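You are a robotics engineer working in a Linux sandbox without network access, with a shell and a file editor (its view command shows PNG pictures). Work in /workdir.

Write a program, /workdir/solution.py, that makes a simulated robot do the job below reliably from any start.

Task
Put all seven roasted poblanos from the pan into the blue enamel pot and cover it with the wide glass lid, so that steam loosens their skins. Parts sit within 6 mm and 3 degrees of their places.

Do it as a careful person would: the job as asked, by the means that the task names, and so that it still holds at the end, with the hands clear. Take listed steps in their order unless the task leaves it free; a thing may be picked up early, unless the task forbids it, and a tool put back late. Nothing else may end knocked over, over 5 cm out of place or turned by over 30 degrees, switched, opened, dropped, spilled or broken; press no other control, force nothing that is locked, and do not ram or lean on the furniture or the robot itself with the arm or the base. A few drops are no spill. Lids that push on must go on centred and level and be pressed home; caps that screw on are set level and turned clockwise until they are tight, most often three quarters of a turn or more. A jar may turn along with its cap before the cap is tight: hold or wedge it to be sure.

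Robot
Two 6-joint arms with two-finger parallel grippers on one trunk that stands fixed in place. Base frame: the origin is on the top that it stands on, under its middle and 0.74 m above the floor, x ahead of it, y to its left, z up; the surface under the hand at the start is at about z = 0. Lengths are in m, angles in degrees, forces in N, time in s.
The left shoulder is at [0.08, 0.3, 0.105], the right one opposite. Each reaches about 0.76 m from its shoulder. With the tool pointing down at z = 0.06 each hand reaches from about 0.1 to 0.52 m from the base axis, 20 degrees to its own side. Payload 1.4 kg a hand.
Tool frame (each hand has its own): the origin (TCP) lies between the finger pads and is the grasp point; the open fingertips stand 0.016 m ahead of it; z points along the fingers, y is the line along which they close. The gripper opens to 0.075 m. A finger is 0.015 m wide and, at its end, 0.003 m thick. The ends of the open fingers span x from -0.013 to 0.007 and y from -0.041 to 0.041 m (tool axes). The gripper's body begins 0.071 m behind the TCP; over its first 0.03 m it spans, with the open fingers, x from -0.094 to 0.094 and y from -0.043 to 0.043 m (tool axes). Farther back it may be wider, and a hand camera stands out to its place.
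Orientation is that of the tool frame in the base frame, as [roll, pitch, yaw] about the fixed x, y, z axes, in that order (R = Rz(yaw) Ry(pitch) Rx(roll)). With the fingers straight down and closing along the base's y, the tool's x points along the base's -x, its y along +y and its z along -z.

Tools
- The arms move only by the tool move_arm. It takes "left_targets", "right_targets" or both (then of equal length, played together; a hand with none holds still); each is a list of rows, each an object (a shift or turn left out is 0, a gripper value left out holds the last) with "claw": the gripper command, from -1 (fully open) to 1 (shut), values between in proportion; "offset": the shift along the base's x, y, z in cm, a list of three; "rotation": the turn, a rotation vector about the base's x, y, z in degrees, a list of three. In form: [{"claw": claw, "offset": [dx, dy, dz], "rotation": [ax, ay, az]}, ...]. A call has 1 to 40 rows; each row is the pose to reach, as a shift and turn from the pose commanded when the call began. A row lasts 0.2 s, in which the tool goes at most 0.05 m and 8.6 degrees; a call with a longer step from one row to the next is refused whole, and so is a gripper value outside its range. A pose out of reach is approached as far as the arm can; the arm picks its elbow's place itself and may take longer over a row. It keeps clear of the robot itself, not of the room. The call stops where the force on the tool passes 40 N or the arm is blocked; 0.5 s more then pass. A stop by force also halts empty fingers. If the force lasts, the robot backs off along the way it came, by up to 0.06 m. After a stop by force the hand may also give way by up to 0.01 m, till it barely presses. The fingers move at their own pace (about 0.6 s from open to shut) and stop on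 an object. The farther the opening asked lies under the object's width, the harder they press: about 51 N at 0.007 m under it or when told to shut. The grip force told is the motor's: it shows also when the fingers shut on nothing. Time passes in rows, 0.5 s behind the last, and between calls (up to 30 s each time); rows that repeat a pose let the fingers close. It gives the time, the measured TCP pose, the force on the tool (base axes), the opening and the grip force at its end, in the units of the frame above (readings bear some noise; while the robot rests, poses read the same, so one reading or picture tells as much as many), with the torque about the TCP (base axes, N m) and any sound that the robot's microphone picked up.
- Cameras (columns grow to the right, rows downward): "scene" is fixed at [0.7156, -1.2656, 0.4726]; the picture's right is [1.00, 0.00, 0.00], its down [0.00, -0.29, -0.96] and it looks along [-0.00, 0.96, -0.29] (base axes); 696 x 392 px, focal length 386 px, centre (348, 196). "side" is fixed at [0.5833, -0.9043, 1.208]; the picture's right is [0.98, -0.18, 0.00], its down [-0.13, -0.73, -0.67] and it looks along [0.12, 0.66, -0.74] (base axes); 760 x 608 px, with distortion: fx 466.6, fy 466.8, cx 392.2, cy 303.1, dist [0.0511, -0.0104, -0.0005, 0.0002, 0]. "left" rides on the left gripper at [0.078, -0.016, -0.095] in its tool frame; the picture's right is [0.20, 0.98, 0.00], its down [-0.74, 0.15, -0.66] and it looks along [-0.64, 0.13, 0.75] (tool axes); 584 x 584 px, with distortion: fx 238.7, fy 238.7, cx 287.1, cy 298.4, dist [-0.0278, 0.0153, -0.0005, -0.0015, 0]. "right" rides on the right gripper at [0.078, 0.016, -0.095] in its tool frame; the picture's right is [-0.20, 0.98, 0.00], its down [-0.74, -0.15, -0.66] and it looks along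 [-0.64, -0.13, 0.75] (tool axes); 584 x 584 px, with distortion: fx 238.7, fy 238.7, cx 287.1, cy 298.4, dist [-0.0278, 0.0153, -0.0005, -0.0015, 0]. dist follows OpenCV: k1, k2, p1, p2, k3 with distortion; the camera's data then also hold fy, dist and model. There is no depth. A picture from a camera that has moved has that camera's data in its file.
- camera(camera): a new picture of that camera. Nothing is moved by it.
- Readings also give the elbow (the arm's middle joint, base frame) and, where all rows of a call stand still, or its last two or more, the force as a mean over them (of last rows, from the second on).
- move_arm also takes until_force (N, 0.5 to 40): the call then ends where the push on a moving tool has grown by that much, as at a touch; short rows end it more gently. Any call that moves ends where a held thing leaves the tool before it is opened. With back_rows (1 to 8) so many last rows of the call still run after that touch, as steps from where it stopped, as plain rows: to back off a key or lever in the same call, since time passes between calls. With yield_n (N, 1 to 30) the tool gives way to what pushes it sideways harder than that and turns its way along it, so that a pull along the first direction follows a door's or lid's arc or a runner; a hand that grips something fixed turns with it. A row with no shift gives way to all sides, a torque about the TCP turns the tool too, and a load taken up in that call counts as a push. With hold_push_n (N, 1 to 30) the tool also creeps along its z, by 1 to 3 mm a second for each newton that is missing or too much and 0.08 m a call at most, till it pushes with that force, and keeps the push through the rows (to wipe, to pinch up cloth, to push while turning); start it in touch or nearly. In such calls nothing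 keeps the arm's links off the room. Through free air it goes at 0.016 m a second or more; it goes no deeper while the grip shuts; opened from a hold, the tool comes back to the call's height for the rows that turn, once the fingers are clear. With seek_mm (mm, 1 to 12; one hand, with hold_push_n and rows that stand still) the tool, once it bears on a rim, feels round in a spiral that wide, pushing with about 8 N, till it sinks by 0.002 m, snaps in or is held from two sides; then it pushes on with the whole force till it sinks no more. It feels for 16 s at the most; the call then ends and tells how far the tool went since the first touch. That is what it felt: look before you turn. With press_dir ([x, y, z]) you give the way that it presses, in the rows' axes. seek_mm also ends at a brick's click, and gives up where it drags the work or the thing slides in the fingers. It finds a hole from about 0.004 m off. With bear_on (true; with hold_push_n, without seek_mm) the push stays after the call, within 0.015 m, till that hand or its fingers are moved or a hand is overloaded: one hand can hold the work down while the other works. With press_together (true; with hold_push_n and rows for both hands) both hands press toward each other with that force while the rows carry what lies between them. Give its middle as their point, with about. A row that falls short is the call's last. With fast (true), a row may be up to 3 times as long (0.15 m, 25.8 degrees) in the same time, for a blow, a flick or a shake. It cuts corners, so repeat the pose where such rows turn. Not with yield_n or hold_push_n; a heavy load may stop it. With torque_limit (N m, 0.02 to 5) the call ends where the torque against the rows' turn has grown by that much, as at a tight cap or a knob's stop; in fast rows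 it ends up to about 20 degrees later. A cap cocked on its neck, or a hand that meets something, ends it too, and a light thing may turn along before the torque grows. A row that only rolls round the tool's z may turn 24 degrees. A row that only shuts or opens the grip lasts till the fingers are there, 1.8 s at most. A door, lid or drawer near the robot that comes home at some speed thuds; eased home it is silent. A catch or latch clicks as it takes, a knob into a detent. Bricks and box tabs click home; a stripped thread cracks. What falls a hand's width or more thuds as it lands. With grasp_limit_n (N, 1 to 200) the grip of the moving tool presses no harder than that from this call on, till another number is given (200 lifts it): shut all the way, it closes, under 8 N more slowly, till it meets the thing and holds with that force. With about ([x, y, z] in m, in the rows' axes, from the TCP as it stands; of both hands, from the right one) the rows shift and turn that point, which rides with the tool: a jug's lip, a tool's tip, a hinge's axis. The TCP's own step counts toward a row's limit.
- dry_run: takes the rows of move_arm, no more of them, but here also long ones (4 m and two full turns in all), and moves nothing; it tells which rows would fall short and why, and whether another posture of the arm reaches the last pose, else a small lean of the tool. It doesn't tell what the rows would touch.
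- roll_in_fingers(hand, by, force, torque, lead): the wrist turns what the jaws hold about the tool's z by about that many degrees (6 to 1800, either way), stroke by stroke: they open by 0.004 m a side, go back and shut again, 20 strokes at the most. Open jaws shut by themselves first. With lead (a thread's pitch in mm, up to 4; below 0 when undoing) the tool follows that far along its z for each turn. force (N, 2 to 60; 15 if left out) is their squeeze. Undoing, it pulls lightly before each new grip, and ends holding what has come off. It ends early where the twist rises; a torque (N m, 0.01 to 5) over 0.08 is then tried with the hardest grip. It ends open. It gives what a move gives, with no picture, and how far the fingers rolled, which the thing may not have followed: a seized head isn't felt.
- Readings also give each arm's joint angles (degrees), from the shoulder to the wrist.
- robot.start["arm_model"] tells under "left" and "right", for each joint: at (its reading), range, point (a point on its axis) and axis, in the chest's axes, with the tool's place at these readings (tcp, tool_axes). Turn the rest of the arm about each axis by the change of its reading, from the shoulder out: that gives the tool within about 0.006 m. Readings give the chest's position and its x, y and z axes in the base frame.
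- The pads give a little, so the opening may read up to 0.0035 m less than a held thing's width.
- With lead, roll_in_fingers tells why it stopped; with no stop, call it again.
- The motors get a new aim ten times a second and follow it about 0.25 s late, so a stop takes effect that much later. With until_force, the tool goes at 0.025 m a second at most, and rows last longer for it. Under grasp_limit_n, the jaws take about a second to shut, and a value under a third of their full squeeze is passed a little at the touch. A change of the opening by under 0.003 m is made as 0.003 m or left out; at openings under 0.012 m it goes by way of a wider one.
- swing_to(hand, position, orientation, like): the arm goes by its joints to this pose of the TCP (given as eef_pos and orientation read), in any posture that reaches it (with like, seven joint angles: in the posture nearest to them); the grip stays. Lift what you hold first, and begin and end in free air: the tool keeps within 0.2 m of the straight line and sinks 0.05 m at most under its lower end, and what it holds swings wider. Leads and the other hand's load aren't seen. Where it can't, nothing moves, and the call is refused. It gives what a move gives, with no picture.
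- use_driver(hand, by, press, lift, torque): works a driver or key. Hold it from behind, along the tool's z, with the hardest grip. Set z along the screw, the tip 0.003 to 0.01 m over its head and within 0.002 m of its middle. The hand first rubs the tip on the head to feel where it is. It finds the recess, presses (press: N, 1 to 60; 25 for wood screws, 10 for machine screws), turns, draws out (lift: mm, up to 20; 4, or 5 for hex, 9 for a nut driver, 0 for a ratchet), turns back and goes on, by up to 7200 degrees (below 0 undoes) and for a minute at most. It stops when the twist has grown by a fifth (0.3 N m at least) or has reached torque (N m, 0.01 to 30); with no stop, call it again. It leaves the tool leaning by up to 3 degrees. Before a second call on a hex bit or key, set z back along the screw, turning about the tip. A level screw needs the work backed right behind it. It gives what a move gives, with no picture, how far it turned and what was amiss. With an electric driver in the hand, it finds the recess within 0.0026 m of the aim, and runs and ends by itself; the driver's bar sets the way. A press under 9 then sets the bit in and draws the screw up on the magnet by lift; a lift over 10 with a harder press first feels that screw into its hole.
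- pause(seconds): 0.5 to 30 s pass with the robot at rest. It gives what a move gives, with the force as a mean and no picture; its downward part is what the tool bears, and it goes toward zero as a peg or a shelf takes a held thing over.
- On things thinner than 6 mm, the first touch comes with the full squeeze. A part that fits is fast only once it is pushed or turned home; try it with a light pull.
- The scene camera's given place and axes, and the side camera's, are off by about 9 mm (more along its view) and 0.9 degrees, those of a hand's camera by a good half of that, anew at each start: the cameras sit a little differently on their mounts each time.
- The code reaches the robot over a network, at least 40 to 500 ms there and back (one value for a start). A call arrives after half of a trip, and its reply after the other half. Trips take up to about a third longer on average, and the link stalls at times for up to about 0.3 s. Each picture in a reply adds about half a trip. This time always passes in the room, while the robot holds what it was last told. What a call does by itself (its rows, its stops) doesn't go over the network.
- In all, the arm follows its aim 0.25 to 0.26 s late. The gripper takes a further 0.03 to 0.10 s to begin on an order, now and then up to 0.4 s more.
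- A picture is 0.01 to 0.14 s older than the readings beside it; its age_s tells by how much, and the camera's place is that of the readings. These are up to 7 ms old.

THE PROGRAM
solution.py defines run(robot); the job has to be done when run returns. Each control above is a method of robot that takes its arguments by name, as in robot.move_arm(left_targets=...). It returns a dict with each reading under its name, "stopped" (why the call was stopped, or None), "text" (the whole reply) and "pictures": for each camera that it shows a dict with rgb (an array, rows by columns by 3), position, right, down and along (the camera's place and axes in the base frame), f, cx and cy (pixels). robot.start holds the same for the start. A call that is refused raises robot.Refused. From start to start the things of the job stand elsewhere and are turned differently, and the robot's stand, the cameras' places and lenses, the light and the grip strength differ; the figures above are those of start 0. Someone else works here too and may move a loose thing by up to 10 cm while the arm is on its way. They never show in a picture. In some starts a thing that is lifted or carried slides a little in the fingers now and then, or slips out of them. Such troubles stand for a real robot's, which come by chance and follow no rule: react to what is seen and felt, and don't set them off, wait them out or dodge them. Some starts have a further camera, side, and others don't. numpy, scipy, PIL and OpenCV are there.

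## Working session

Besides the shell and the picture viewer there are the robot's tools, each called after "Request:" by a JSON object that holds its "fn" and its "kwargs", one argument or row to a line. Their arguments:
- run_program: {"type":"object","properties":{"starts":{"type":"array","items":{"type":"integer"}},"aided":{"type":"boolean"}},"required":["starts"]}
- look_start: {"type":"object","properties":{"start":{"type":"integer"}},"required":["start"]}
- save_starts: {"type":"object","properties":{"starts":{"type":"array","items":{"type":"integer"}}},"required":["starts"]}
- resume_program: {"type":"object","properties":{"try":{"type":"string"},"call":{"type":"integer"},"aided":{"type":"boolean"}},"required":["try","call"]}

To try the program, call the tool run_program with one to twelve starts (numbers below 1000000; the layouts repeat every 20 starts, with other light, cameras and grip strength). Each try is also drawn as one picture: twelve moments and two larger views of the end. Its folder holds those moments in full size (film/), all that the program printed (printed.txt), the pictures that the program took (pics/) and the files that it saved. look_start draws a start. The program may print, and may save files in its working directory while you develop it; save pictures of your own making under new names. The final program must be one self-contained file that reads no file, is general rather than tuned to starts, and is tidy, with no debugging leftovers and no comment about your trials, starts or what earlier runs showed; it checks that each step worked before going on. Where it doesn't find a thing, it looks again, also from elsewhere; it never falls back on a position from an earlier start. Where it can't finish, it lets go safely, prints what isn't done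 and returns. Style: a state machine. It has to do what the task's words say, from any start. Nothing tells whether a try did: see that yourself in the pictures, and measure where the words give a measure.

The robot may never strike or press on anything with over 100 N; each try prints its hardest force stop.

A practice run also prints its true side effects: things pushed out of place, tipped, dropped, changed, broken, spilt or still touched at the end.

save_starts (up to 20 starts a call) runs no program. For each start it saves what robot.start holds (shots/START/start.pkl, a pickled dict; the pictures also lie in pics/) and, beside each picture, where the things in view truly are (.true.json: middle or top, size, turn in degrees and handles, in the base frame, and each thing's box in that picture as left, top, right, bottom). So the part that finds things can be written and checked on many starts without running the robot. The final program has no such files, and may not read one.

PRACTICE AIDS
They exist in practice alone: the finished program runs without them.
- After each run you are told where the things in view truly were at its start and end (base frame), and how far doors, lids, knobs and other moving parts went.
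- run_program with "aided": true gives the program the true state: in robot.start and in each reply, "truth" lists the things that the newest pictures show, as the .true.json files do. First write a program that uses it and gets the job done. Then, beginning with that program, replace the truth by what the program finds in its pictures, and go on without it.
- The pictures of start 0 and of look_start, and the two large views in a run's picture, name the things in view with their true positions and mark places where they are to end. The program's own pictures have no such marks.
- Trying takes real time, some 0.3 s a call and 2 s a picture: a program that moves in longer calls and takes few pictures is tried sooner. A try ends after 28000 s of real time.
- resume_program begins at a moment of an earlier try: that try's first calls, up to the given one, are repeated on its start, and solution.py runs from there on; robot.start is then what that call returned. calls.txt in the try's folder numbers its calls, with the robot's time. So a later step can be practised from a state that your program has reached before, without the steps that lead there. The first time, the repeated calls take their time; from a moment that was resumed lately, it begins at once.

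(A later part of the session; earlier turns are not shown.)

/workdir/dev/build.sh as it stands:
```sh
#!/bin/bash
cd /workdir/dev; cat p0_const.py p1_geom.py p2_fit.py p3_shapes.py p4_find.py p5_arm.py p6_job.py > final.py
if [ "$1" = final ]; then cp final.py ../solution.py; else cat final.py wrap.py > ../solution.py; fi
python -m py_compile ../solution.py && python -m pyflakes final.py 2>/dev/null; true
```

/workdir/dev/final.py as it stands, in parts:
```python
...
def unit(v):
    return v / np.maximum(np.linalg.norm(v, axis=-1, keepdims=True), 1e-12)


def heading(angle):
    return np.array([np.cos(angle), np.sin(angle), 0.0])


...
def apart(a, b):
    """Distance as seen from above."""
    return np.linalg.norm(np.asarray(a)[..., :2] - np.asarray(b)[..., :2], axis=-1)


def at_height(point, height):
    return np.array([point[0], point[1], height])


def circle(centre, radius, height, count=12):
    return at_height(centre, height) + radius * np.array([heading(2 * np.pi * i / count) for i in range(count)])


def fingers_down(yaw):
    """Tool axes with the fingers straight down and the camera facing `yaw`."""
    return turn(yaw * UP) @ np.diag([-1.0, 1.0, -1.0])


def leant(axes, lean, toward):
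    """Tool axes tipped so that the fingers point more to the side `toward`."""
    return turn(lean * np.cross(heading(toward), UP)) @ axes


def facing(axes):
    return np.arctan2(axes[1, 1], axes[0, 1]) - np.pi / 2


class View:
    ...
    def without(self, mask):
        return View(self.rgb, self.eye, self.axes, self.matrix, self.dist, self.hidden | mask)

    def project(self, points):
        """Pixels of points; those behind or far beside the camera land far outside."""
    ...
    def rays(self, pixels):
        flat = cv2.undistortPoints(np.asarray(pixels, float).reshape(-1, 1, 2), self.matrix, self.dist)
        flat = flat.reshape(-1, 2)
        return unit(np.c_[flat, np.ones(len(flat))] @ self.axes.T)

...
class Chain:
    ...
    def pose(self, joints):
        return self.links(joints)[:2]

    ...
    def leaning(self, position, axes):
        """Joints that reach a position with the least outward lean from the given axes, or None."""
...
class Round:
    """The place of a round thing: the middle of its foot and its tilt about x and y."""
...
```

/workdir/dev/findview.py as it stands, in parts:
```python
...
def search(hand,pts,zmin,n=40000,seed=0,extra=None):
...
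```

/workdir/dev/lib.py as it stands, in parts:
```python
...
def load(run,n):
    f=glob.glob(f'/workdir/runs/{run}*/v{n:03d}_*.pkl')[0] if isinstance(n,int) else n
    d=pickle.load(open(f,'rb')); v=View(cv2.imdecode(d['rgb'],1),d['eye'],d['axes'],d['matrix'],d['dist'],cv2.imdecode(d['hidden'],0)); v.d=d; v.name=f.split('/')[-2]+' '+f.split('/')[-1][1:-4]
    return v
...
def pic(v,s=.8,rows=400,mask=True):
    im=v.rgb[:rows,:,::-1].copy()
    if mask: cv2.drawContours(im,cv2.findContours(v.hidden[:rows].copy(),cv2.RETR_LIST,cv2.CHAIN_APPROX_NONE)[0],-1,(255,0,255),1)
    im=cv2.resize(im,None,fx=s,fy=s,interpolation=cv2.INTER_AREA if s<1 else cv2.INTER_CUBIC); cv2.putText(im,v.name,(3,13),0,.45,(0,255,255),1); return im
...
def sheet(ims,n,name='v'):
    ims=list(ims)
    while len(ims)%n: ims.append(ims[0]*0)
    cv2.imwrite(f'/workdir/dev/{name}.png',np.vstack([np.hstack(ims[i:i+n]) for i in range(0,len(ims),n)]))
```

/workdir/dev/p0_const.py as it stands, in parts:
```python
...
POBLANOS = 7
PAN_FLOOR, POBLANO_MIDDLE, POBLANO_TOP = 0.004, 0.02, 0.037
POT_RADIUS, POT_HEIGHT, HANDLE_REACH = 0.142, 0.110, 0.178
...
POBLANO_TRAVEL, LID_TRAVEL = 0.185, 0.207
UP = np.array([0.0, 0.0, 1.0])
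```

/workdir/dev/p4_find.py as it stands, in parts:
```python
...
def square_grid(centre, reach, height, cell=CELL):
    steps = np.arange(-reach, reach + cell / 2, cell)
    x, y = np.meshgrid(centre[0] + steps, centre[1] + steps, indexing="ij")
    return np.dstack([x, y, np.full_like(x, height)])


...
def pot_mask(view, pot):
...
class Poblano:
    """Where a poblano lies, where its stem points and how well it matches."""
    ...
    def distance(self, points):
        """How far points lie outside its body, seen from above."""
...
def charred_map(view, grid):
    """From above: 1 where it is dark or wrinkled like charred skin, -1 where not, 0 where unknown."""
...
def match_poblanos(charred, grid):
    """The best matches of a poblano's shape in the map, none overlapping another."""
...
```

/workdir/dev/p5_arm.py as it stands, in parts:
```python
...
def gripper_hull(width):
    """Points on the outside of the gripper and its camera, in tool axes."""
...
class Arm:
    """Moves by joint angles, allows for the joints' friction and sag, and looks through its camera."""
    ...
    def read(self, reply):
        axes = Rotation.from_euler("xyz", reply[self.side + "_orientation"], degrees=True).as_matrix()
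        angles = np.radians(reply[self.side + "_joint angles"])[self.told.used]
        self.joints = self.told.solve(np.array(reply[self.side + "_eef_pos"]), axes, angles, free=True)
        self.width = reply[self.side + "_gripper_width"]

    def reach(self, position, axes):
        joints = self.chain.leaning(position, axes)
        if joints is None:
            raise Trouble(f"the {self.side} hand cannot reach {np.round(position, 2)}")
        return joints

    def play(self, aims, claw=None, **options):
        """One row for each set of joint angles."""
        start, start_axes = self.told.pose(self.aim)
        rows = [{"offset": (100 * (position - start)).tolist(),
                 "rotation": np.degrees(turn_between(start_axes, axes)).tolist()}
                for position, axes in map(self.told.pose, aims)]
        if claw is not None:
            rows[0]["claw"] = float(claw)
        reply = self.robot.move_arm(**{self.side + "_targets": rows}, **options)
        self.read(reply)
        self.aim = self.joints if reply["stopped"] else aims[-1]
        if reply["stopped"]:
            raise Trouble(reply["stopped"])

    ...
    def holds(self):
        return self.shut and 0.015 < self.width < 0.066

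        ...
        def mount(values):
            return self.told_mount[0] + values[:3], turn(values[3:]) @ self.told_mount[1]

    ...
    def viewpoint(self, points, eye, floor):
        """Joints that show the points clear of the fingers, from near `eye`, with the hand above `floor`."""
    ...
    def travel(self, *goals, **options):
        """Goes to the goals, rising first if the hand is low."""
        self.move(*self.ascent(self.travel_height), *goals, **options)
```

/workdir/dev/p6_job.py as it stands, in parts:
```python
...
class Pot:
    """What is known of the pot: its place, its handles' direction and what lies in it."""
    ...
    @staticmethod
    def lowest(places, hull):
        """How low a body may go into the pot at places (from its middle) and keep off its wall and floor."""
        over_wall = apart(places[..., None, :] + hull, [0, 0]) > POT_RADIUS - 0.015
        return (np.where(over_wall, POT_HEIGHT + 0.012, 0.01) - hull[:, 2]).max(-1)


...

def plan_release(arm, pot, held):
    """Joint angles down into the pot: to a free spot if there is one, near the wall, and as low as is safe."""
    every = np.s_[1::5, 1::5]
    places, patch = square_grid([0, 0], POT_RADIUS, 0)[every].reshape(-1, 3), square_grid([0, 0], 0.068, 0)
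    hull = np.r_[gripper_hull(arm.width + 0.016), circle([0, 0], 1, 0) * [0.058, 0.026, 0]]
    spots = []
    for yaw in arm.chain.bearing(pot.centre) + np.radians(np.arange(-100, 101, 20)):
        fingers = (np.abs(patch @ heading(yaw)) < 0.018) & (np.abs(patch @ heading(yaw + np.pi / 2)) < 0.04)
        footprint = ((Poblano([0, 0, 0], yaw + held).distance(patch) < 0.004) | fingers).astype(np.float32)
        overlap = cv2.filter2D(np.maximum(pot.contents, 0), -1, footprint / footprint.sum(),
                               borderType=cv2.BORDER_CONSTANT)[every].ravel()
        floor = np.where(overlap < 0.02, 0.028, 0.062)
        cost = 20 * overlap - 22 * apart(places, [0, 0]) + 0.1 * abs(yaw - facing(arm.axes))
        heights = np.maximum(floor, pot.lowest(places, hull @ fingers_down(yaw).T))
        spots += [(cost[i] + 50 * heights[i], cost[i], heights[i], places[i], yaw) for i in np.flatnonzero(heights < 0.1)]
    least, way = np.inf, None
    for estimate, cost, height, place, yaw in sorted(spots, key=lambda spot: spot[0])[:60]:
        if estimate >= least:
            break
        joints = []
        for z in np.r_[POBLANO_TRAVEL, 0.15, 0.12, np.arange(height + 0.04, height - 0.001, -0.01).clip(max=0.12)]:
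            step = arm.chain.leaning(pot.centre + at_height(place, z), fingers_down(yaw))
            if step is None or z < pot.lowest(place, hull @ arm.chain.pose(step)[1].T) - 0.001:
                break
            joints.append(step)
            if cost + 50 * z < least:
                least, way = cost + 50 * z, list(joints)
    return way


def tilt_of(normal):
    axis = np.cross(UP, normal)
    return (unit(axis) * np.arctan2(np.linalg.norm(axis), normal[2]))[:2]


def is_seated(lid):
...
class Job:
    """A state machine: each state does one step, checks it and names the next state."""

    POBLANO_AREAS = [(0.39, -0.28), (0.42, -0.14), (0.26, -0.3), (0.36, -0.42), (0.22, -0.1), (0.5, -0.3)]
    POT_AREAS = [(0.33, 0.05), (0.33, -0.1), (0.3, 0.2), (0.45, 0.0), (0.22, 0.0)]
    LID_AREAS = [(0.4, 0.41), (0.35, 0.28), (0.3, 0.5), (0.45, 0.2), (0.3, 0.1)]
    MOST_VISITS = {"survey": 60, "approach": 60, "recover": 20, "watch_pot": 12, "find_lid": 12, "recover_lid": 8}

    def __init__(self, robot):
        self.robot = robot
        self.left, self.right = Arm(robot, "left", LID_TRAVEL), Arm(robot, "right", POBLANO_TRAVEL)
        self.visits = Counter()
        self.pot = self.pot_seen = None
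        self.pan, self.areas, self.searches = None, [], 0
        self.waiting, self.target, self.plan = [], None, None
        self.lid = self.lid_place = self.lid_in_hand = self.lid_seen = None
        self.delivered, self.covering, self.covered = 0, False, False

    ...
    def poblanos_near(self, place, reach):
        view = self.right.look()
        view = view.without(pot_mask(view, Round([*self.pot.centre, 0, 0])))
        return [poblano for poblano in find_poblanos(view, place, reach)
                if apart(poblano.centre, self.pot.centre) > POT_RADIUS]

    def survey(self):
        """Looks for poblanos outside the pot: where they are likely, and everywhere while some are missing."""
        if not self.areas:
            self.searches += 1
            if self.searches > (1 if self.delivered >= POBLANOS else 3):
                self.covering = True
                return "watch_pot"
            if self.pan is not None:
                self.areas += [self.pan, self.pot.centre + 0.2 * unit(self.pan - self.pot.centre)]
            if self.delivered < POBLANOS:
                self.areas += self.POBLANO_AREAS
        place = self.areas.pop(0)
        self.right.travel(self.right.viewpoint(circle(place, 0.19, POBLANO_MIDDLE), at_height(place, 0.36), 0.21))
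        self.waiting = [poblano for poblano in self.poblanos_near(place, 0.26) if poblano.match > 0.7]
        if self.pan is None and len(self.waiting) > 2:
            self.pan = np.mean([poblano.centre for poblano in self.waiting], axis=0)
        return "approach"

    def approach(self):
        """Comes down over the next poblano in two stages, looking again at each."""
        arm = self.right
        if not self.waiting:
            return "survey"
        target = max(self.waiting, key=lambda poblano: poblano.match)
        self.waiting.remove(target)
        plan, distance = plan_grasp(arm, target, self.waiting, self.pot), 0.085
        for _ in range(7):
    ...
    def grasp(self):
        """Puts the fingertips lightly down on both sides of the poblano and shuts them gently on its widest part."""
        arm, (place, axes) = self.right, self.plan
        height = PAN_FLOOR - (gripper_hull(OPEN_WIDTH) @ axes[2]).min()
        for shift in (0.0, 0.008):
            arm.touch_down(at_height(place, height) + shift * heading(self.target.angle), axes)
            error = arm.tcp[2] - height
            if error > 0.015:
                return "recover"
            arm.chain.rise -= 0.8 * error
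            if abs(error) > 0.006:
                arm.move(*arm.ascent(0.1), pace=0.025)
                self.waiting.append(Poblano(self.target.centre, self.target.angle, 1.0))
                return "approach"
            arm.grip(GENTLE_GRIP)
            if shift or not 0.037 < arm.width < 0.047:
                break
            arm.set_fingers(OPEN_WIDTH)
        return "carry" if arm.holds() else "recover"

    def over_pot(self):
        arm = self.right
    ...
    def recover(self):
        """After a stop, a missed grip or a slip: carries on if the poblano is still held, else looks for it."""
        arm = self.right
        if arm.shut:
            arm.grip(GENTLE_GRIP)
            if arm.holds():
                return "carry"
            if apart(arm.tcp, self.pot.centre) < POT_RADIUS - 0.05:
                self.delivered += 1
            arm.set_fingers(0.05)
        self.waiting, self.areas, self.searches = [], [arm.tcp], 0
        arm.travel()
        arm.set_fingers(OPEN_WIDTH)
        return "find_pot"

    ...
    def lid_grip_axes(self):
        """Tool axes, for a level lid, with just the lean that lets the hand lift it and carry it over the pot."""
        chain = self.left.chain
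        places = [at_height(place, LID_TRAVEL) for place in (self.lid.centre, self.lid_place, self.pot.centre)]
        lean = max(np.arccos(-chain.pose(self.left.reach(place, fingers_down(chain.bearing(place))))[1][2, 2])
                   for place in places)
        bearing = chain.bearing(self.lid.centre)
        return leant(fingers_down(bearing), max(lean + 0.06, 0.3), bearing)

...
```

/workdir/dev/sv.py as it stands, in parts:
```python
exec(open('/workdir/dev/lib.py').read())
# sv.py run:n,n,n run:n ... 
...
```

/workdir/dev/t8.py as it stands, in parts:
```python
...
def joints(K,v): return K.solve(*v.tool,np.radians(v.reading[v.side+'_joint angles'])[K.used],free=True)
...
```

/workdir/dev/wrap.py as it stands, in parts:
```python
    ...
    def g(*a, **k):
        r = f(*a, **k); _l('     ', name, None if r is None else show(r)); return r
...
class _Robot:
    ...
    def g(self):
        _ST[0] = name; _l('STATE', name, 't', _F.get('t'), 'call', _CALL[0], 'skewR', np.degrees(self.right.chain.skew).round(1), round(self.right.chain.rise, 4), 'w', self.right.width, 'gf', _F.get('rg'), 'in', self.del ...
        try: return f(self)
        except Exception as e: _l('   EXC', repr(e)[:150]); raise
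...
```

Request:
{"fn": "run_program", "kwargs": {
  "starts": [1,7,11,13],
  "aided": true
}}

```text
start 1: the program ran to its end; ended at 482 s after 220 calls; force stops 0; side effects: none; picture: runs/009_start1/film.png
truly, at the start (base frame, m): blue enamel pot middle [0.4, 0.13, 0.055], turned 165.0 degrees; roasted poblano middle [0.536, -0.136, 0.021], turned -155.0 degrees; roasted poblano middle [0.459, -0.121, 0.021], turned 13.0 degrees; roasted poblano middle [0.379, -0.136, 0.021], turned -158.0 degrees; roasted poblano middle [0.3, -0.136, 0.021], turned -168.0 degrees; roasted poblano middle [0.504, -0.262, 0.021], turned 28.0 degrees; roasted poblano middle [0.417, -0.278, 0.021], turned -169.0 degrees; roasted poblano middle [0.334, -0.263, 0.021], turned 23.0 degrees; wide glass lid middle [0.427, 0.466, 0.03], turned 90.0 degrees; roasting pan middle [0.419, -0.2, 0.007], turned 90.0 degrees; mill spindle middle [0.305, -0.448, 0.098], turned 90.0 degrees; spindle block middle [0.305, -0.47, 0.019], turned 90.0 degrees; clay dish middle [0.16, -0.455, 0.019], turned 90.0 degrees; nylon bush middle [0.245, -0.552, 0.012], turned 90.0 degrees; feed worm middle [0.255, -0.615, 0.017], turned 90.0 degrees; crank grip middle [0.193, -0.64, 0.021], turned 90.0 degrees
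truly, at the end (base frame, m): blue enamel pot middle [0.4, 0.13, 0.055], turned 165.0 degrees; roasted poblano middle [0.51, 0.105, 0.016], turned -156.0 degrees; roasted poblano middle [0.442, 0.209, 0.021], turned 66.0 degrees; roasted poblano middle [0.386, 0.118, 0.021], turned -145.0 degrees; roasted poblano middle [0.373, 0.18, 0.035], turned -41.0 degrees; roasted poblano middle [0.341, 0.095, 0.021], turned 55.0 degrees; roasted poblano middle [0.436, 0.051, 0.027], turned 74.0 degrees; roasted poblano middle [0.435, 0.146, 0.021], turned 47.0 degrees; wide glass lid middle [0.4, 0.127, 0.132], turned 38.0 degrees; roasting pan middle [0.419, -0.2, 0.007], turned 90.0 degrees; mill spindle middle [0.305, -0.448, 0.098], turned 90.0 degrees; spindle block middle [0.305, -0.47, 0.019], turned 90.0 degrees; clay dish middle [0.16, -0.455, 0.019], turned 90.0 degrees
stop: carry row 6 (right hand): the held thing left t
{'find_pot': 2, 'approach': 15, 'survey': 7, 'recover': 1, 'find_lid': 1, 'take_lid': 1, 'seat_lid': 1} in 7 covered True t 481.2

start 7: the program ran to its end; ended at 402 s after 195 calls; force stops 0; side effects: none; picture: runs/009_start7/film.png
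truly, at the start (base frame, m): blue enamel pot middle [0.4, 0.13, 0.055], turned 165.0 degrees; roasted poblano middle [0.547, -0.141, 0.021], turned -156.0 degrees; roasted poblano middle [0.471, -0.124, 0.021], turned 12.0 degrees; roasted poblano middle [0.391, -0.138, 0.021], turned -159.0 degrees; roasted poblano middle [0.311, -0.137, 0.021], turned -169.0 degrees; roasted poblano middle [0.513, -0.267, 0.021], turned 27.0 degrees; roasted poblano middle [0.426, -0.28, 0.021], turned -170.0 degrees; roasted poblano middle [0.344, -0.264, 0.021], turned 22.0 degrees; wide glass lid middle [0.444, 0.472, 0.03], turned 95.0 degrees; roasting pan middle [0.429, -0.203, 0.007], turned 89.0 degrees; mill spindle middle [0.305, -0.448, 0.098], turned 90.0 degrees; spindle block middle [0.305, -0.47, 0.019], turned 90.0 degrees; crank washer middle [0.305, -0.498, 0.039], turned 90.0 degrees; clay dish middle [0.16, -0.455, 0.019], turned 90.0 degrees; nylon bush middle [0.245, -0.552, 0.012], turned 90.0 degrees; wing nut middle [0.325, -0.6, 0.01], turned -170.0 degrees
truly, at the end (base frame, m): blue enamel pot middle [0.4, 0.13, 0.055], turned 165.0 degrees; roasted poblano middle [0.414, 0.228, 0.027], turned -124.0 degrees; roasted poblano middle [0.434, 0.045, 0.027], turned 85.0 degrees; roasted poblano middle [0.352, 0.155, 0.021], turned 74.0 degrees; roasted poblano middle [0.403, 0.173, 0.021], turned 56.0 degrees; roasted poblano middle [0.482, 0.202, 0.025], turned -158.0 degrees; roasted poblano middle [0.467, 0.107, 0.021], turned 79.0 degrees; roasted poblano middle [0.374, 0.101, 0.021], turned -135.0 degrees; wide glass lid middle [0.399, 0.129, 0.132], turned 42.0 degrees; roasting pan middle [0.429, -0.203, 0.007], turned 89.0 degrees; mill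 spindle middle [0.305, -0.448, 0.098], turned 90.0 degrees
{'find_pot': 1, 'approach': 12, 'survey': 5, 'find_lid': 1, 'take_lid': 1, 'seat_lid': 1} in 7 covered True t 402.1

start 11: the program ran to its end; ended at 508 s after 229 calls; force stops 0; side effects: none; picture: runs/009_start11/film.png
truly, at the start (base frame, m): blue enamel pot middle [0.4, 0.08, 0.055], turned 165.0 degrees; roasted poblano middle [0.554, -0.197, 0.021], turned -157.0 degrees; roasted poblano middle [0.478, -0.18, 0.021], turned 11.0 degrees; roasted poblano middle [0.398, -0.193, 0.021], turned -160.0 degrees; roasted poblano middle [0.318, -0.19, 0.021], turned -170.0 degrees; roasted poblano middle [0.518, -0.323, 0.021], turned 26.0 degrees; roasted poblano middle [0.431, -0.335, 0.021], turned -171.0 degrees; roasted poblano middle [0.348, -0.318, 0.021], turned 21.0 degrees; wide glass lid middle [0.425, 0.423, 0.03], turned 89.0 degrees; roasting pan middle [0.435, -0.258, 0.007], turned 88.0 degrees; mill spindle middle [0.305, -0.498, 0.098], turned 90.0 degrees; spindle block middle [0.305, -0.52, 0.019], turned 90.0 degrees; clay dish middle [0.16, -0.505, 0.019], turned 90.0 degrees; nylon bush middle [0.245, -0.602, 0.012], turned 90.0 degrees; wing nut middle [0.325, -0.65, 0.01], turned -170.0 degrees; feed worm middle [0.255, -0.665, 0.017], turned 90.0 degrees
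truly, at the end (base frame, m): blue enamel pot middle [0.4, 0.08, 0.055], turned 165.0 degrees; roasted poblano middle [0.352, 0.004, 0.023], turned 48.0 degrees; roasted poblano middle [0.316, 0.062, 0.021], turned 18.0 degrees; roasted poblano middle [0.472, 0.083, 0.021], turned -95.0 degrees; roasted poblano middle [0.374, 0.08, 0.021], turned 32.0 degrees; roasted poblano middle [0.375, 0.152, 0.021], turned -130.0 degrees; roasted poblano middle [0.423, -0.001, 0.021], turned 67.0 degrees; roasted poblano middle [0.436, 0.153, 0.021], turned -130.0 degrees; wide glass lid middle [0.401, 0.079, 0.132], turned 37.0 degrees; roasting pan middle [0.436, -0.258, 0.007], turned 88.0 degrees; mill spindle middle [0.305, -0.498, 0.098], turned 90.0 degrees; spindle block middle [0.305, -0.52, 0.019], turned 90.0 degrees; clay dish middle [0.16, -0.505, 0.019], turned 90.0 degrees
{'find_pot': 1, 'approach': 17, 'survey': 8, 'find_lid': 1, 'take_lid': 1, 'seat_lid': 1} in 7 covered True t 507.1

start 13: the program ran to its end; ended at 380 s after 215 calls; force stops 0; side effects: none; picture: runs/009_start13/film.png
truly, at the start (base frame, m): blue enamel pot middle [0.356, -0.024, 0.055], turned 174.0 degrees; roasted poblano middle [0.537, -0.286, 0.021], turned -156.0 degrees; roasted poblano middle [0.461, -0.27, 0.021], turned 13.0 degrees; roasted poblano middle [0.381, -0.286, 0.021], turned -159.0 degrees; roasted poblano middle [0.301, -0.285, 0.021], turned -169.0 degrees; roasted poblano middle [0.505, -0.412, 0.021], turned 28.0 degrees; roasted poblano middle [0.418, -0.427, 0.021], turned -170.0 degrees; roasted poblano middle [0.335, -0.412, 0.021], turned 23.0 degrees; wide glass lid middle [0.418, 0.321, 0.03], turned 95.0 degrees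; mill spindle middle [0.305, -0.598, 0.098], turned 90.0 degrees; clay dish middle [0.16, -0.605, 0.019], turned 90.0 degrees; spindle block middle [0.305, -0.62, 0.019], turned 90.0 degrees; crank washer middle [0.305, -0.648, 0.039], turned 90.0 degrees; nylon bush middle [0.245, -0.702, 0.012], turned 90.0 degrees; bearing bridge middle [0.05, -0.69, 0.007], turned 90.0 degrees; feed worm middle [0.255, -0.765, 0.017], turned 90.0 degrees
truly, at the end (base frame, m): blue enamel pot middle [0.356, -0.024, 0.055], turned 174.0 degrees; roasted poblano middle [0.269, -0.007, 0.021], turned -147.0 degrees; roasted poblano middle [0.437, -0.017, 0.029], turned 116.0 degrees; roasted poblano middle [0.397, -0.069, 0.021], turned -163.0 degrees; roasted poblano middle [0.33, 0.002, 0.021], turned -46.0 degrees; roasted poblano middle [0.32, 0.057, 0.032], turned -52.0 degrees; roasted poblano middle [0.376, 0.051, 0.021], turned 165.0 degrees; roasted poblano middle [0.313, -0.087, 0.021], turned -55.0 degrees; wide glass lid middle [0.354, -0.023, 0.132], turned 45.0 degrees; roasting pan middle [0.42, -0.35, 0.007], turned 90.0 degrees; mill spindle middle [0.305, -0.598, 0.098], turned 90.0 degrees
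{'find_pot': 1, 'approach': 21, 'survey': 14, 'find_lid': 1, 'take_lid': 1, 'seat_lid': 1} in 7 covered True t 379.9
```

```bash
cd /workdir/dev && cat > summ.py <<'EOF'
import re,glob,sys
for run in sorted(glob.glob('/workdir/runs/'+sys.argv[1]+'*')):
    L=open(run+'/dev.log').read().split('\n'); out=[]; st=''; first=False
    for i,l in enumerate(L):
        if l.startswith('STATE'):
            w=l.split(); prev=st; st=w[1]; first=True
            rise=float(re.search(r'\] (\S+) w',l).group(1))
            if st=='carry' and prev=='grasp': out.append('G%.0f/%s(r%+.0f)'%(float(w[w.index('w')+1])*1e4,w[w.index('gf')+1],rise*1e3))
            elif prev=='grasp': out.append('regrasp(r%+.0f)'%(rise*1e3))
            if st in('survey',): out.append('s')
            if st in('recover','recover_lid','find_pot','watch_pot','find_lid','take_lid','seat_lid','check_cover','pull_clear'): out.append(st)
        elif l.strip().startswith('move') and st=='release' and first:
            first=False; g=re.search(r'goal \[(.*?)\]',l).group(1).split(); out.append('z%.0f'%(float(g[2])*1e3))
        elif 'STOPPED' in l: out.append('<<'+l[22:75]+'>>')
        elif 'SOUND' in l: out.append('('+l.split(':')[-1].strip()+')')
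        elif 'EXC' in l and 'stopped in' not in l: out.append(l.strip())
        elif 'REL' in l: out.append('R' if 'None' not in l[:16] else 'Rnone')
        if st=='grasp' and 'move' in l:
            f=[float(x) for x in re.search(r'F \[(.*?)\]',l).group(1).split(',')]
            if f[2]>13: out.append('F%.0f!'%f[2])
    print(run.split('/')[-1],' '.join(out))
EOF
python summ.py 009; grep -A2 "STATE survey" ../runs/009_start13/dev.log | grep -v look | cut -c1-200 | head -0; grep -A3 "STATE survey" ../runs/009_start13/dev.log | grep -E "move|find_pob" | cut -c1-250
```

```text
009_start1 find_pot s F14! G501/6.1(r+0) z50 G498/5.3(r-2) z47 G495/6.4(r-1) z71 G489/4.5(r-3) <<row 6 (right hand): the held thing left the tool; the>> recover find_pot s G495/5.0(r-4) z73 G489/4.6(r-1) z71 s s G474/7.7(r-1) z96 G495/5.1(r-2) z100 s s s watch_pot find_lid take_lid watch_pot seat_lid R R R R check_cover R
009_start11 find_pot s regrasp(r-8) G492/4.4(r-10) z21 regrasp(r-1) G498/6.7(r+0) z53 G492/5.6(r+0) z54 G489/4.5(r+0) z63 s G501/8.2(r+0) z65 s G501/7.9(r+0) z98 s s G495/5.8(r-0) z65 s s s watch_pot find_lid take_lid watch_pot seat_lid R R R R check_cover R
009_start13 find_pot s G497/7.2(r+1) z30 G497/6.5(r+2) z53 G497/6.0(r+1) z52 G495/6.2(r-2) z57 G491/6.4(r+1) z64 s s G501/5.6(r-3) z83 s s s s s s s s G494/6.1(r-3) z67 s s s watch_pot find_lid take_lid watch_pot seat_lid R R R R R check_cover R
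009_start7 find_pot s G494/5.4(r-2) z44 G490/5.8(r-2) z35 G490/6.1(r-1) z71 G490/5.6(r-2) z79 G486/7.8(r-1) z104 s G498/7.1(r-2) z79 G494/5.9(r-2) z88 s s s watch_pot find_lid take_lid watch_pot seat_lid R R R R check_cover R
   move r ok goal [ 0.246 -0.235  0.262] err [0.2 1.3 1.1] lean 26 roll 21 w 0.075 F [1.1, 2.0, 3.7] call 9
      find_poblanos (0.300 -0.278 270 m0.86) (0.378 -0.280 285 m0.85) (0.330 -0.398 90 m0.80) (0.414 -0.418 270 m0.72) (0.454 -0.260 80 m0.71) (0.496 -0.396 85 m0.64) (0.550 -0.288 265 m0.62)
   move r ok goal [ 0.234 -0.274  0.253] err [-3.  -0.8  0.2] lean 26 roll 12 w 0.075 F [2.4, 1.3, 2.9] call 116
      find_poblanos (0.533 -0.289 285 m0.69) (0.495 -0.407 85 m0.63)
   move r ok goal [ 0.221 -0.188  0.269] err [ 1.7  2.5 -6.3] lean 28 roll 31 w 0.075 F [-1.5, -2.3, -4.6] call 118
      find_poblanos (0.530 -0.284 285 m0.70) (0.490 -0.398 90 m0.55)
   move r ok goal [ 0.237 -0.263  0.254] err [-0.9 -1.2  5.5] lean 26 roll 17 w 0.0749 F [1.4, 2.6, 4.1] call 140
      find_poblanos (0.491 -0.407 85 m0.64)
   move r ok goal [ 0.219 -0.184  0.268] err [-0.5 -1.4 -3.3] lean 28 roll 31 w 0.0749 F [-1.1, -2.3, -4.9] call 142
      find_poblanos (0.488 -0.400 85 m0.62)
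   move r ok goal [ 0.247 -0.231  0.263] err [ 0.8  0.9 -1.6] lean 26 roll 21 w 0.0749 F [-2.9, 1.1, -3.2] call 144
      find_poblanos (0.490 -0.402 85 m0.64)
   move r ok goal [ 0.292 -0.253  0.325] err [-1.5  1.5  1.2] lean 34 roll 113 w 0.0749 F [0.9, 1.3, 0.3] call 146
      find_poblanos 
   move r ok goal [ 0.165 -0.238  0.24 ] err [0.3 0.9 1.3] lean 35 roll 52 w 0.0749 F [1.3, -1.5, 2.3] call 148
      find_poblanos (0.488 -0.402 95 m0.59)
   move r ok goal [ 0.257 -0.308  0.265] err [ 0.5 -0.7 -1.7] lean 27 roll 27 w 0.0749 F [-1.6, 2.3, -5.4] call 150
      find_poblanos (0.496 -0.406 85 m0.67) (0.290 -0.556 170 m0.55) (0.612 -0.628 280 m0.52) (0.614 -0.520 280 m0.46)
   move r ok goal [ 0.083 -0.168  0.239] err [-0.8 -1.3  0. ] lean 32 roll 33 w 0.0749 F [0.4, 0.2, 2.6] call 152
      find_poblanos 
   move r ok goal [ 0.343 -0.36   0.327] err [-0.2 -1.   0.7] lean 32 roll 114 w 0.0749 F [-1.9, 2.2, -3.4] call 154
      find_poblanos (0.508 -0.418 95 m0.89)
   move r ok goal [ 0.236 -0.265  0.253] err [-3.1  3.   5.5] lean 26 roll 16 w 0.075 F [-0.3, 1.8, 2.2] call 176
      find_poblanos 
   move r ok goal [ 0.219 -0.186  0.265] err [ 1.4  1.3 -1.9] lean 28 roll 31 w 0.075 F [-1.3, -2.9, -3.4] call 178
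      find_poblanos 
   move r ok goal [ 0.341 -0.254  0.301] err [ 1.7 -0.5 -0.8] lean 43 roll -78 w 0.075 F [-2.6, 1.9, -4.0] call 180
```

```bash
cd /workdir/dev && cat > t_sv.py <<'EOF'
exec(open('/workdir/dev/lib.py').read())
ims=[];maps=[]
for a in sys.argv[1:]:
    r,ns=a.split(':')
    for n in ns.split(','):
        v=load(r,int(n)); c=v.eye+v.rays([[292,170]])[0]*(v.eye[2]-.02)/-v.rays([[292,170]])[0][2]
        v2=v.without(pot_mask(v,Round([*v.d['pot'],0,0])))
        g=square_grid(c,.26,POBLANO_MIDDLE); m=charred_map(v2,g); F=match_poblanos(m,g)
        im=pic(v); mp=cv2.cvtColor(((m[::-1,::-1]+1)*127).astype(np.uint8),cv2.COLOR_GRAY2BGR); mp=cv2.resize(mp,(im.shape[1],im.shape[1]))
        for p in F:
            u=v.project(p.centre[None])[0]*.8; cv2.putText(im,'%.2f'%p.match,(int(u[0]),int(u[1])),0,.4,(0,0,255),1)
        ims.append(np.vstack([im,mp]))
sheet(ims,min(4,len(ims)))
EOF
ls ../runs/009_start13 | grep survey | tr '\n' ' '; ls ../runs/007_start7 | grep survey | head -12| tr '\n' ' '; python t_sv.py 009_start13:4,25,38 007_start7:43
```

```text
v004_survey.pkl v026_survey.pkl v027_survey.pkl v032_survey.pkl v033_survey.pkl v034_survey.pkl v035_survey.pkl v036_survey.pkl v037_survey.pkl v038_survey.pkl v039_survey.pkl v044_survey.pkl v045_survey.pkl v004_survey.pkl v024_survey.pkl v025_survey.pkl v035_survey.pkl v036_survey.pkl v041_survey.pkl v042_survey.pkl v043_survey.pkl v045_survey.pkl v046_survey.pkl v047_survey.pkl v049_survey.pkl 
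```

View /workdir/dev/v.png

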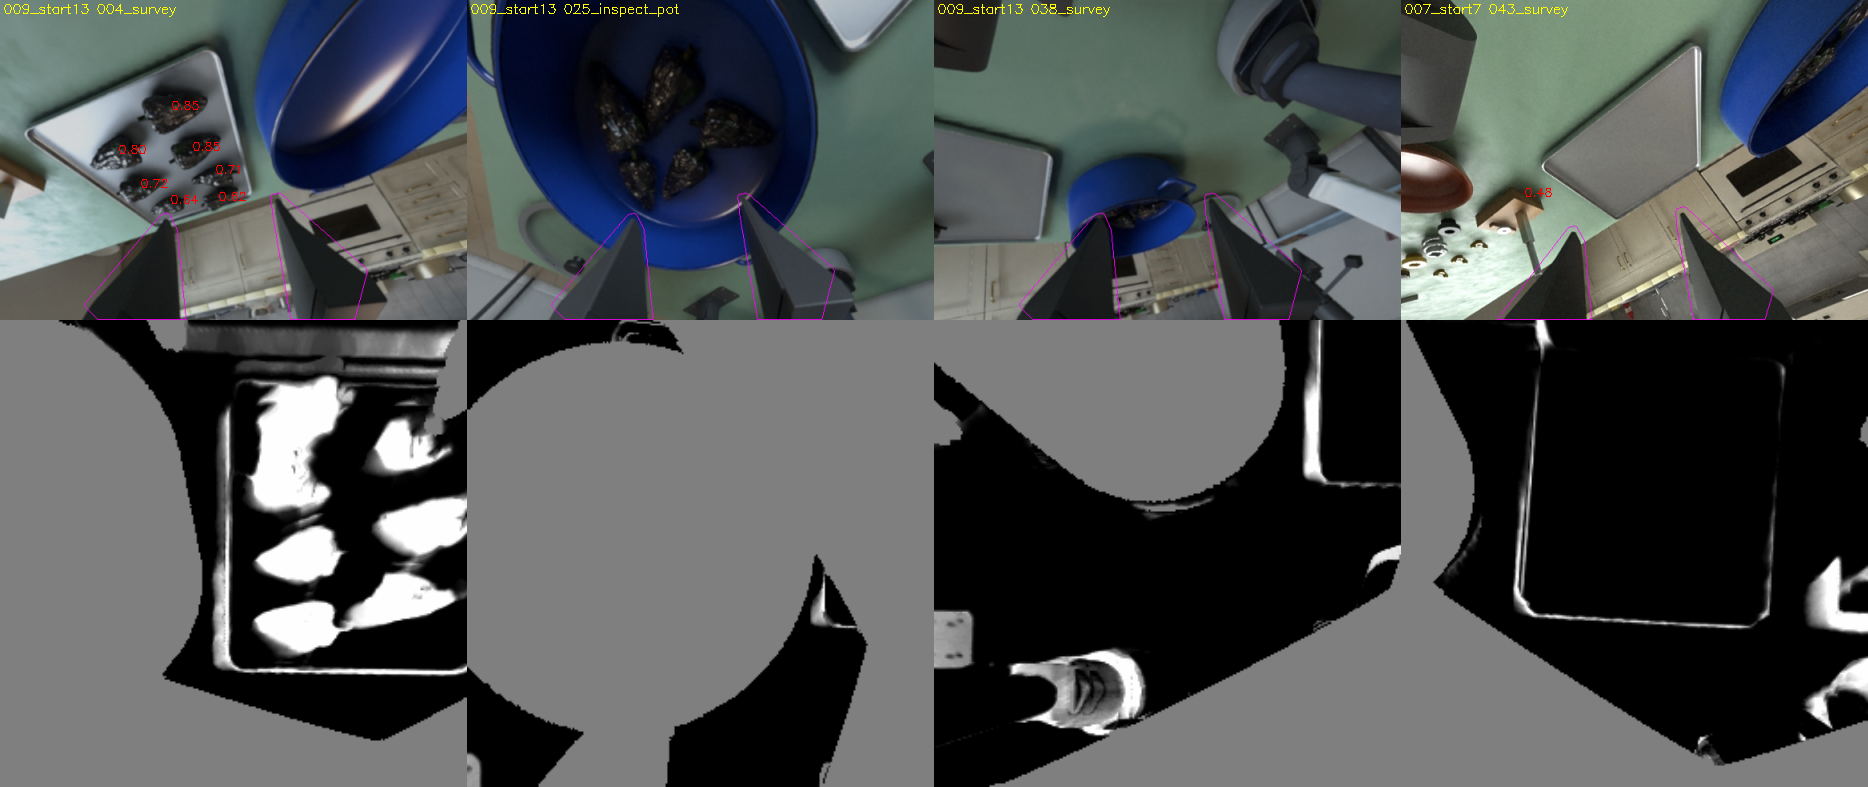

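```bash
cd /workdir/dev && cat > t_vp.py <<'EOF'
exec(open('/workdir/dev/lib.py').read())
class R: pass
r=R(); r.start=pickle.load(open('/workdir/shots/13/start.pkl','rb'))
arm=Arm(r,'right',.185)
for place in [(0.39,-0.28),(0.42,-.35),(.42,-.2),(0.26,-0.3),(.36,-.42),(.5,-.3),(.22,-.1),(.4,-.07)]:
  for rad,h in((.19,.36),(.16,.34),(.14,.34),(.08,.3)):
    o=[]
    for roll in(-1.5,0,1.5):
        arm.joints[5]=roll
        j=arm.viewpoint(circle(place,rad,.02),at_height(place,h),.21); t,a=arm.chain.pose(j); e=t+a@arm.mount[0]
        o.append('eye %s roll %4.0f'%((e-at_height(place,0)).round(2),np.degrees(j[5])))
    print(place,rad,' | '.join(o))
EOF
python t_vp.py
```

```text
(0.39, -0.28) 0.19 eye [-0.19 -0.16  0.36] roll  -79 | eye [-0.26  0.06  0.31] roll   21 | eye [-0.26  0.07  0.31] roll   23
(0.39, -0.28) 0.16 eye [-0.1   0.01  0.42] roll -114 | eye [-0.1  -0.01  0.41] roll  103 | eye [-0.1  -0.01  0.41] roll  105
(0.39, -0.28) 0.14 eye [-0.05  0.    0.4 ] roll -114 | eye [-0.05 -0.01  0.4 ] roll  101 | eye [-0.05 -0.01  0.4 ] roll  105
(0.39, -0.28) 0.08 eye [ 0.   -0.01  0.34] roll  -95 | eye [-0.    0.01  0.34] roll   53 | eye [0.   0.01 0.34] roll   79
(0.42, -0.35) 0.19 eye [-0.2  -0.12  0.39] roll  -86 | eye [-0.22  0.14  0.33] roll   32 | eye [-0.22  0.14  0.33] roll   33
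(0.42, -0.35) 0.16 eye [-0.09  0.04  0.42] roll -114 | eye [-0.1  -0.    0.41] roll  109 | eye [-0.1   0.    0.42] roll  111
(0.42, -0.35) 0.14 eye [-0.04  0.01  0.4 ] roll -114 | eye [-0.04  0.    0.4 ] roll  109 | eye [-0.05  0.    0.39] roll  114
(0.42, -0.35) 0.08 eye [-0.   -0.01  0.34] roll  -82 | eye [-0.    0.01  0.34] roll   56 | eye [0.   0.01 0.34] roll   79
(0.42, -0.2) 0.19 eye [-0.16 -0.05  0.43] roll  114 | eye [-0.16 -0.05  0.43] roll  114 | eye [-0.16 -0.05  0.43] roll  114
(0.42, -0.2) 0.16 eye [-0.09 -0.    0.42] roll -114 | eye [-0.09 -0.04  0.42] roll  105 | eye [-0.09 -0.04  0.42] roll  106
(0.42, -0.2) 0.14 eye [-0.04 -0.01  0.4 ] roll -114 | eye [-0.05 -0.02  0.39] roll  114 | eye [-0.05 -0.02  0.39] roll  114
(0.42, -0.2) 0.08 eye [ 0.   -0.01  0.34] roll  -89 | eye [-0.01  0.01  0.34] roll   56 | eye [0.   0.01 0.34] roll   96
(0.26, -0.3) 0.19 eye [-0.21  0.1   0.29] roll   45 | eye [-0.2   0.1   0.29] roll   45 | eye [-0.2   0.1   0.29] roll   46
(0.26, -0.3) 0.16 eye [-0.19  0.1   0.29] roll   42 | eye [-0.19  0.1   0.29] roll   43 | eye [-0.19  0.1   0.29] roll   43
(0.26, -0.3) 0.14 eye [-0.09 -0.12  0.34] roll  -82 | eye [-0.09  0.11  0.34] roll   60 | eye [-0.09  0.11  0.34] roll   60
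(0.26, -0.3) 0.08 eye [ 0.   -0.01  0.34] roll  -85 | eye [-0.01  0.01  0.34] roll   33 | eye [0.   0.01 0.34] roll   89
(0.36, -0.42) 0.19 eye [-0.2   0.17  0.31] roll   23 | eye [-0.2   0.17  0.31] roll   26 | eye [-0.2   0.17  0.31] roll   27
(0.36, -0.42) 0.16 eye [-0.08  0.04  0.42] roll -114 | eye [-0.09  0.03  0.42] roll   96 | eye [-0.1   0.04  0.41] roll  108
(0.36, -0.42) 0.14 eye [-0.04  0.02  0.4 ] roll -114 | eye [-0.05  0.02  0.4 ] roll   92 | eye [-0.05  0.01  0.39] roll  105
(0.36, -0.42) 0.08 eye [-0.   -0.01  0.34] roll  -90 | eye [-0.    0.01  0.34] roll   43 | eye [0.01 0.01 0.34] roll   83
(0.5, -0.3) 0.19 eye [-0.16 -0.03  0.44] roll  114 | eye [-0.16 -0.03  0.44] roll  114 | eye [-0.16 -0.03  0.44] roll  114
(0.5, -0.3) 0.16 eye [-0.09  0.03  0.42] roll -114 | eye [-0.09 -0.02  0.42] roll  114 | eye [-0.09 -0.02  0.42] roll  114
(0.5, -0.3) 0.14 eye [-0.05  0.01  0.4 ] roll -114 | eye [-0.05 -0.01  0.39] roll  110 | eye [-0.05 -0.    0.39] roll  113
(0.5, -0.3) 0.08 eye [ 0.   -0.01  0.34] roll -103 | eye [-0.    0.01  0.34] roll   82 | eye [0.   0.01 0.34] roll   90
(0.22, -0.1) 0.19 eye [-0.21 -0.16  0.28] roll   27 | eye [-0.21 -0.16  0.28] roll   28 | eye [-0.22 -0.15  0.28] roll   30
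(0.22, -0.1) 0.16 eye [ 0.02 -0.18  0.36] roll  -85 | eye [ 0.01 -0.18  0.36] roll  -84 | eye [-0.16 -0.02  0.37] roll   70
(0.22, -0.1) 0.14 eye [-0.   -0.06  0.4 ] roll -103 | eye [-0.05 -0.03  0.39] roll   86 | eye [-0.05 -0.03  0.39] roll   87
(0.22, -0.1) 0.08 eye [ 0.01 -0.01  0.34] roll  -73 | eye [-0.01 -0.    0.34] roll   34 | eye [-0.    0.01  0.34] roll   91
(0.4, -0.07) 0.19 eye [-0.12 -0.11  0.44] roll  112 | eye [-0.12 -0.11  0.44] roll  113 | eye [-0.12 -0.11  0.44] roll  114
(0.4, -0.07) 0.16 eye [-0.09 -0.03  0.42] roll -114 | eye [-0.06 -0.06  0.42] roll  114 | eye [-0.06 -0.06  0.42] roll  114
(0.4, -0.07) 0.14 eye [-0.05 -0.02  0.4 ] roll -114 | eye [-0.04 -0.03  0.39] roll  111 | eye [-0.04 -0.03  0.39] roll  114
(0.4, -0.07) 0.08 eye [-0.01 -0.02  0.34] roll  -92 | eye [-0.01  0.01  0.34] roll   79 | eye [-0.    0.01  0.34] roll   86
```

```bash
cd /workdir/dev && python - <<'EOF'
s=open('p6_job.py').read()
def rep(a,b):
    global s
    assert s.count(a)==1,(a,s.count(a))
    s=s.replace(a,b)
a=s.index('def plan_release'); b=s.index('def tilt_of')
s=s[:a]+'''def plan_release(arm, pot, held):
    """Joint angles down into the pot: to a free spot if there is one, near the wall, and as low as is safe."""
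    every = np.s_[1::5, 1::5]
    places, patch = square_grid([0, 0], POT_RADIUS, 0)[every].reshape(-1, 3), square_grid([0, 0], 0.068, 0)
    hull = np.r_[gripper_hull(arm.width + 0.016), circle([0, 0], 1, 0) * [0.058, 0.026, 0]]
    bearing, outward = arm.chain.bearing(pot.centre), np.linspace(-0.1, 0.1, 9)
    leans = [arm.lean_needed(pot.centre + step * heading(bearing) + 0.06 * UP) for step in outward]
    leans = np.take(leans, np.searchsorted(outward, places @ heading(bearing)), mode="clip")
    spots = []
    for yaw in bearing + np.radians(np.arange(-100, 101, 20)):
        fingers = (np.abs(patch @ heading(yaw)) < 0.018) & (np.abs(patch @ heading(yaw + np.pi / 2)) < 0.04)
        footprint = ((Poblano([0, 0, 0], yaw + held).distance(patch) < 0.004) | fingers).astype(np.float32)
        overlap = cv2.filter2D(np.maximum(pot.contents, 0), -1, footprint / footprint.sum(),
                               borderType=cv2.BORDER_CONSTANT)[every].ravel()
        costs = 20 * overlap - 22 * apart(places, [0, 0]) + 0.1 * abs(yaw - facing(arm.axes))
        for place, lean, cost, free in zip(places, leans, costs, overlap < 0.02):
            height = max(0.028 if free else 0.064, pot.lowest(place, hull @ leant(fingers_down(yaw), lean, bearing).T))
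            if height < 0.09:
                spots.append((cost, height, place, yaw))
    least, way = np.inf, None
    for cost, height, place, yaw in sorted(spots, key=lambda spot: spot[0] + 50 * spot[1])[:40]:
        if cost + 50 * height >= least:
            break
        joints = []
        for z in (POBLANO_TRAVEL, 0.15, height + 0.03, height + 0.02, height + 0.01, height):
            step = arm.chain.leaning(pot.centre + at_height(place, z), fingers_down(yaw))
            if step is None or z < pot.lowest(place, hull @ arm.chain.pose(step)[1].T) - 0.002:
                break
            joints.append(step)
            if cost + 50 * z < least:
                least, way = cost + 50 * z, list(joints)
    return way


'''+s[b:]
rep('''    def lowest(places, hull):
        """How low a body may go into the pot at places (from its middle) and keep off its wall and floor."""
        over_wall = apart(places[..., None, :] + hull, [0, 0]) > POT_RADIUS - 0.015
        return (np.where(over_wall, POT_HEIGHT + 0.012, 0.01) - hull[:, 2]).max(-1)''','''    def lowest(place, hull):
        """How low a body may go into the pot at a place (from its middle) and keep off its wall and floor."""
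        over_wall = apart(place + hull, [0, 0]) > POT_RADIUS - 0.015
        return (np.where(over_wall, POT_HEIGHT + 0.01, 0.01) - hull[:, 2]).max()''')
a=s.index('        if not self.areas:\n            self.searches'); b=s.index('    def approach')
s=s[:a]+'''        if not self.areas:
            self.searches += 1
            if self.searches > (1 if self.delivered >= POBLANOS else 3):
                self.covering = True
                return "watch_pot"
            if self.taken_from:
                pan = np.mean(self.taken_from, axis=0)
                self.areas += [(pan, self.WIDE), (self.pot.centre + 0.2 * unit(pan - self.pot.centre), self.WIDE)]
            if self.delivered < POBLANOS:
                self.areas += [(place, self.WIDE) for place in self.POBLANO_AREAS]
        place, radius = self.areas.pop(0)
        eye = at_height(place, 0.26 + 0.6 * radius)
        self.right.travel(self.right.viewpoint(circle(place, radius, POBLANO_MIDDLE), eye, 0.21))
        found = self.poblanos_near(place, radius + 0.14)
        self.waiting = [poblano for poblano in found if poblano.match > 0.72]
        if not self.waiting and radius == self.WIDE:
            self.areas[:0] = [(poblano.centre, self.CLOSE) for poblano in found[:2] if poblano.match > 0.55]
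        return "approach" if self.waiting else "survey"

'''+s[b:]
rep('''    MOST_VISITS = {''','''    WIDE, CLOSE = 0.14, 0.07
    MOST_VISITS = {''')
rep('self.pan, self.areas, self.searches = None, [], 0','self.taken_from, self.areas, self.searches = [], [], 0')
rep('[], [arm.tcp], 0','[], [(arm.tcp, self.WIDE)], 0')
rep('''        return "carry" if arm.holds() else "recover"

''','''        self.taken_from.append(place)
        return "carry" if arm.holds() else "recover"

''')
rep('''        lean = max(np.arccos(-chain.pose(self.left.reach(place, fingers_down(chain.bearing(place))))[1][2, 2])
                   for place in places)
        bearing = chain.bearing(self.lid.centre)
''','''        lean = max(self.left.lean_needed(place) for place in places)
        bearing = self.left.chain.bearing(self.lid.centre)
''')
rep('''        chain = self.left.chain
''','')
rep('"survey": 60, "approach": 60','"survey": 80, "approach": 60')
open('p6_job.py','w').write(s)
s=open('p5_arm.py').read()
rep('''    def play(self''','''    def lean_needed(self, position):
        """How far the fingers must lean outward to get to a position; a right angle if they cannot."""
        joints = self.chain.leaning(position, fingers_down(self.chain.bearing(position)))
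        return np.pi / 2 if joints is None else np.arccos(min(-self.chain.pose(joints)[1][2, 2], 1.0))

    def play(self''')
open('p5_arm.py','w').write(s)
EOF
./build.sh; cat > t_rel.py <<'EOF'
exec(open('/workdir/dev/lib.py').read())
class R: pass
r=R(); r.start=pickle.load(open('/workdir/shots/7/start.pkl','rb'))
arm=Arm(r,'right',.185); arm.width=.049
ims=[]
for c in [(.4,.13),(.35,.08),(.35,-.02),(.26,.05)]:
  for held in (0,np.pi):
    pot=Pot(np.array([*c,0.])); g=square_grid([0,0],POT_RADIUS,0); pot.contents=-np.ones(g.shape[:2],np.float32); o=[]
    for k in range(7):
        t=time.time(); way=plan_release(arm,pot,held); dt=time.time()-t
        p,a=arm.chain.pose(way[-1]); arm.joints=way[0]
        m=Poblano(p-pot.centre,facing(a)+held).distance(g)<0.002; ov=(pot.contents[m]>0).mean(); pot.contents[m]=1
        o.append('z%.0f ov%.2f %.1fs'%(p[2]*1e3,ov,dt))
    print(c,' | '.join(o)); im=((pot.contents+1)*100).astype(np.uint8); im[apart(g,[0,0])>POT_RADIUS]=255; ims.append(im)
sheet(ims,8)
EOF
python t_rel.py
```

```text
(0.4, 0.13) z45 ov0.00 0.5s | z54 ov0.00 0.5s | z67 ov0.00 0.5s | z76 ov0.00 0.5s | z84 ov0.04 0.5s | z89 ov0.14 0.5s | z99 ov0.07 0.5s
(0.4, 0.13) z45 ov0.00 0.5s | z65 ov0.00 0.4s | z72 ov0.00 0.5s | z81 ov0.02 0.5s | z84 ov0.01 0.5s | z89 ov0.02 0.5s | z87 ov0.41 0.5s
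(0.35, 0.08) z37 ov0.00 0.8s | z49 ov0.00 0.5s | z49 ov0.00 0.5s | z60 ov0.00 0.5s | z65 ov0.00 0.5s | z64 ov0.13 0.5s | z68 ov0.25 0.5s
(0.35, 0.08) z37 ov0.00 0.8s | z49 ov0.00 0.4s | z49 ov0.00 0.4s | z60 ov0.00 0.4s | z65 ov0.01 0.4s | z77 ov0.09 0.4s | z68 ov0.15 0.4s
(0.35, -0.02) z28 ov0.00 0.4s | z49 ov0.00 0.4s | z49 ov0.00 0.4s | z64 ov0.00 0.5s | z74 ov0.00 0.6s | z64 ov0.11 0.4s | z84 ov0.07 0.5s
(0.35, -0.02) z28 ov0.00 0.4s | z49 ov0.00 0.5s | z47 ov0.00 0.5s | z76 ov0.02 0.4s | z68 ov0.06 0.4s | z84 ov0.08 0.4s | z94 ov0.17 0.5s
(0.26, 0.05) z28 ov0.00 0.4s | z29 ov0.00 0.5s | z49 ov0.00 0.4s | z76 ov0.07 0.5s | z98 ov0.01 0.6s | z74 ov0.07 0.5s | z76 ov0.11 0.4s
(0.26, 0.05) z28 ov0.00 0.4s | z29 ov0.00 0.5s | z49 ov0.00 0.4s | z76 ov0.00 0.4s | z94 ov0.00 0.6s | z84 ov0.11 0.4s | z84 ov0.11 0.4s
```

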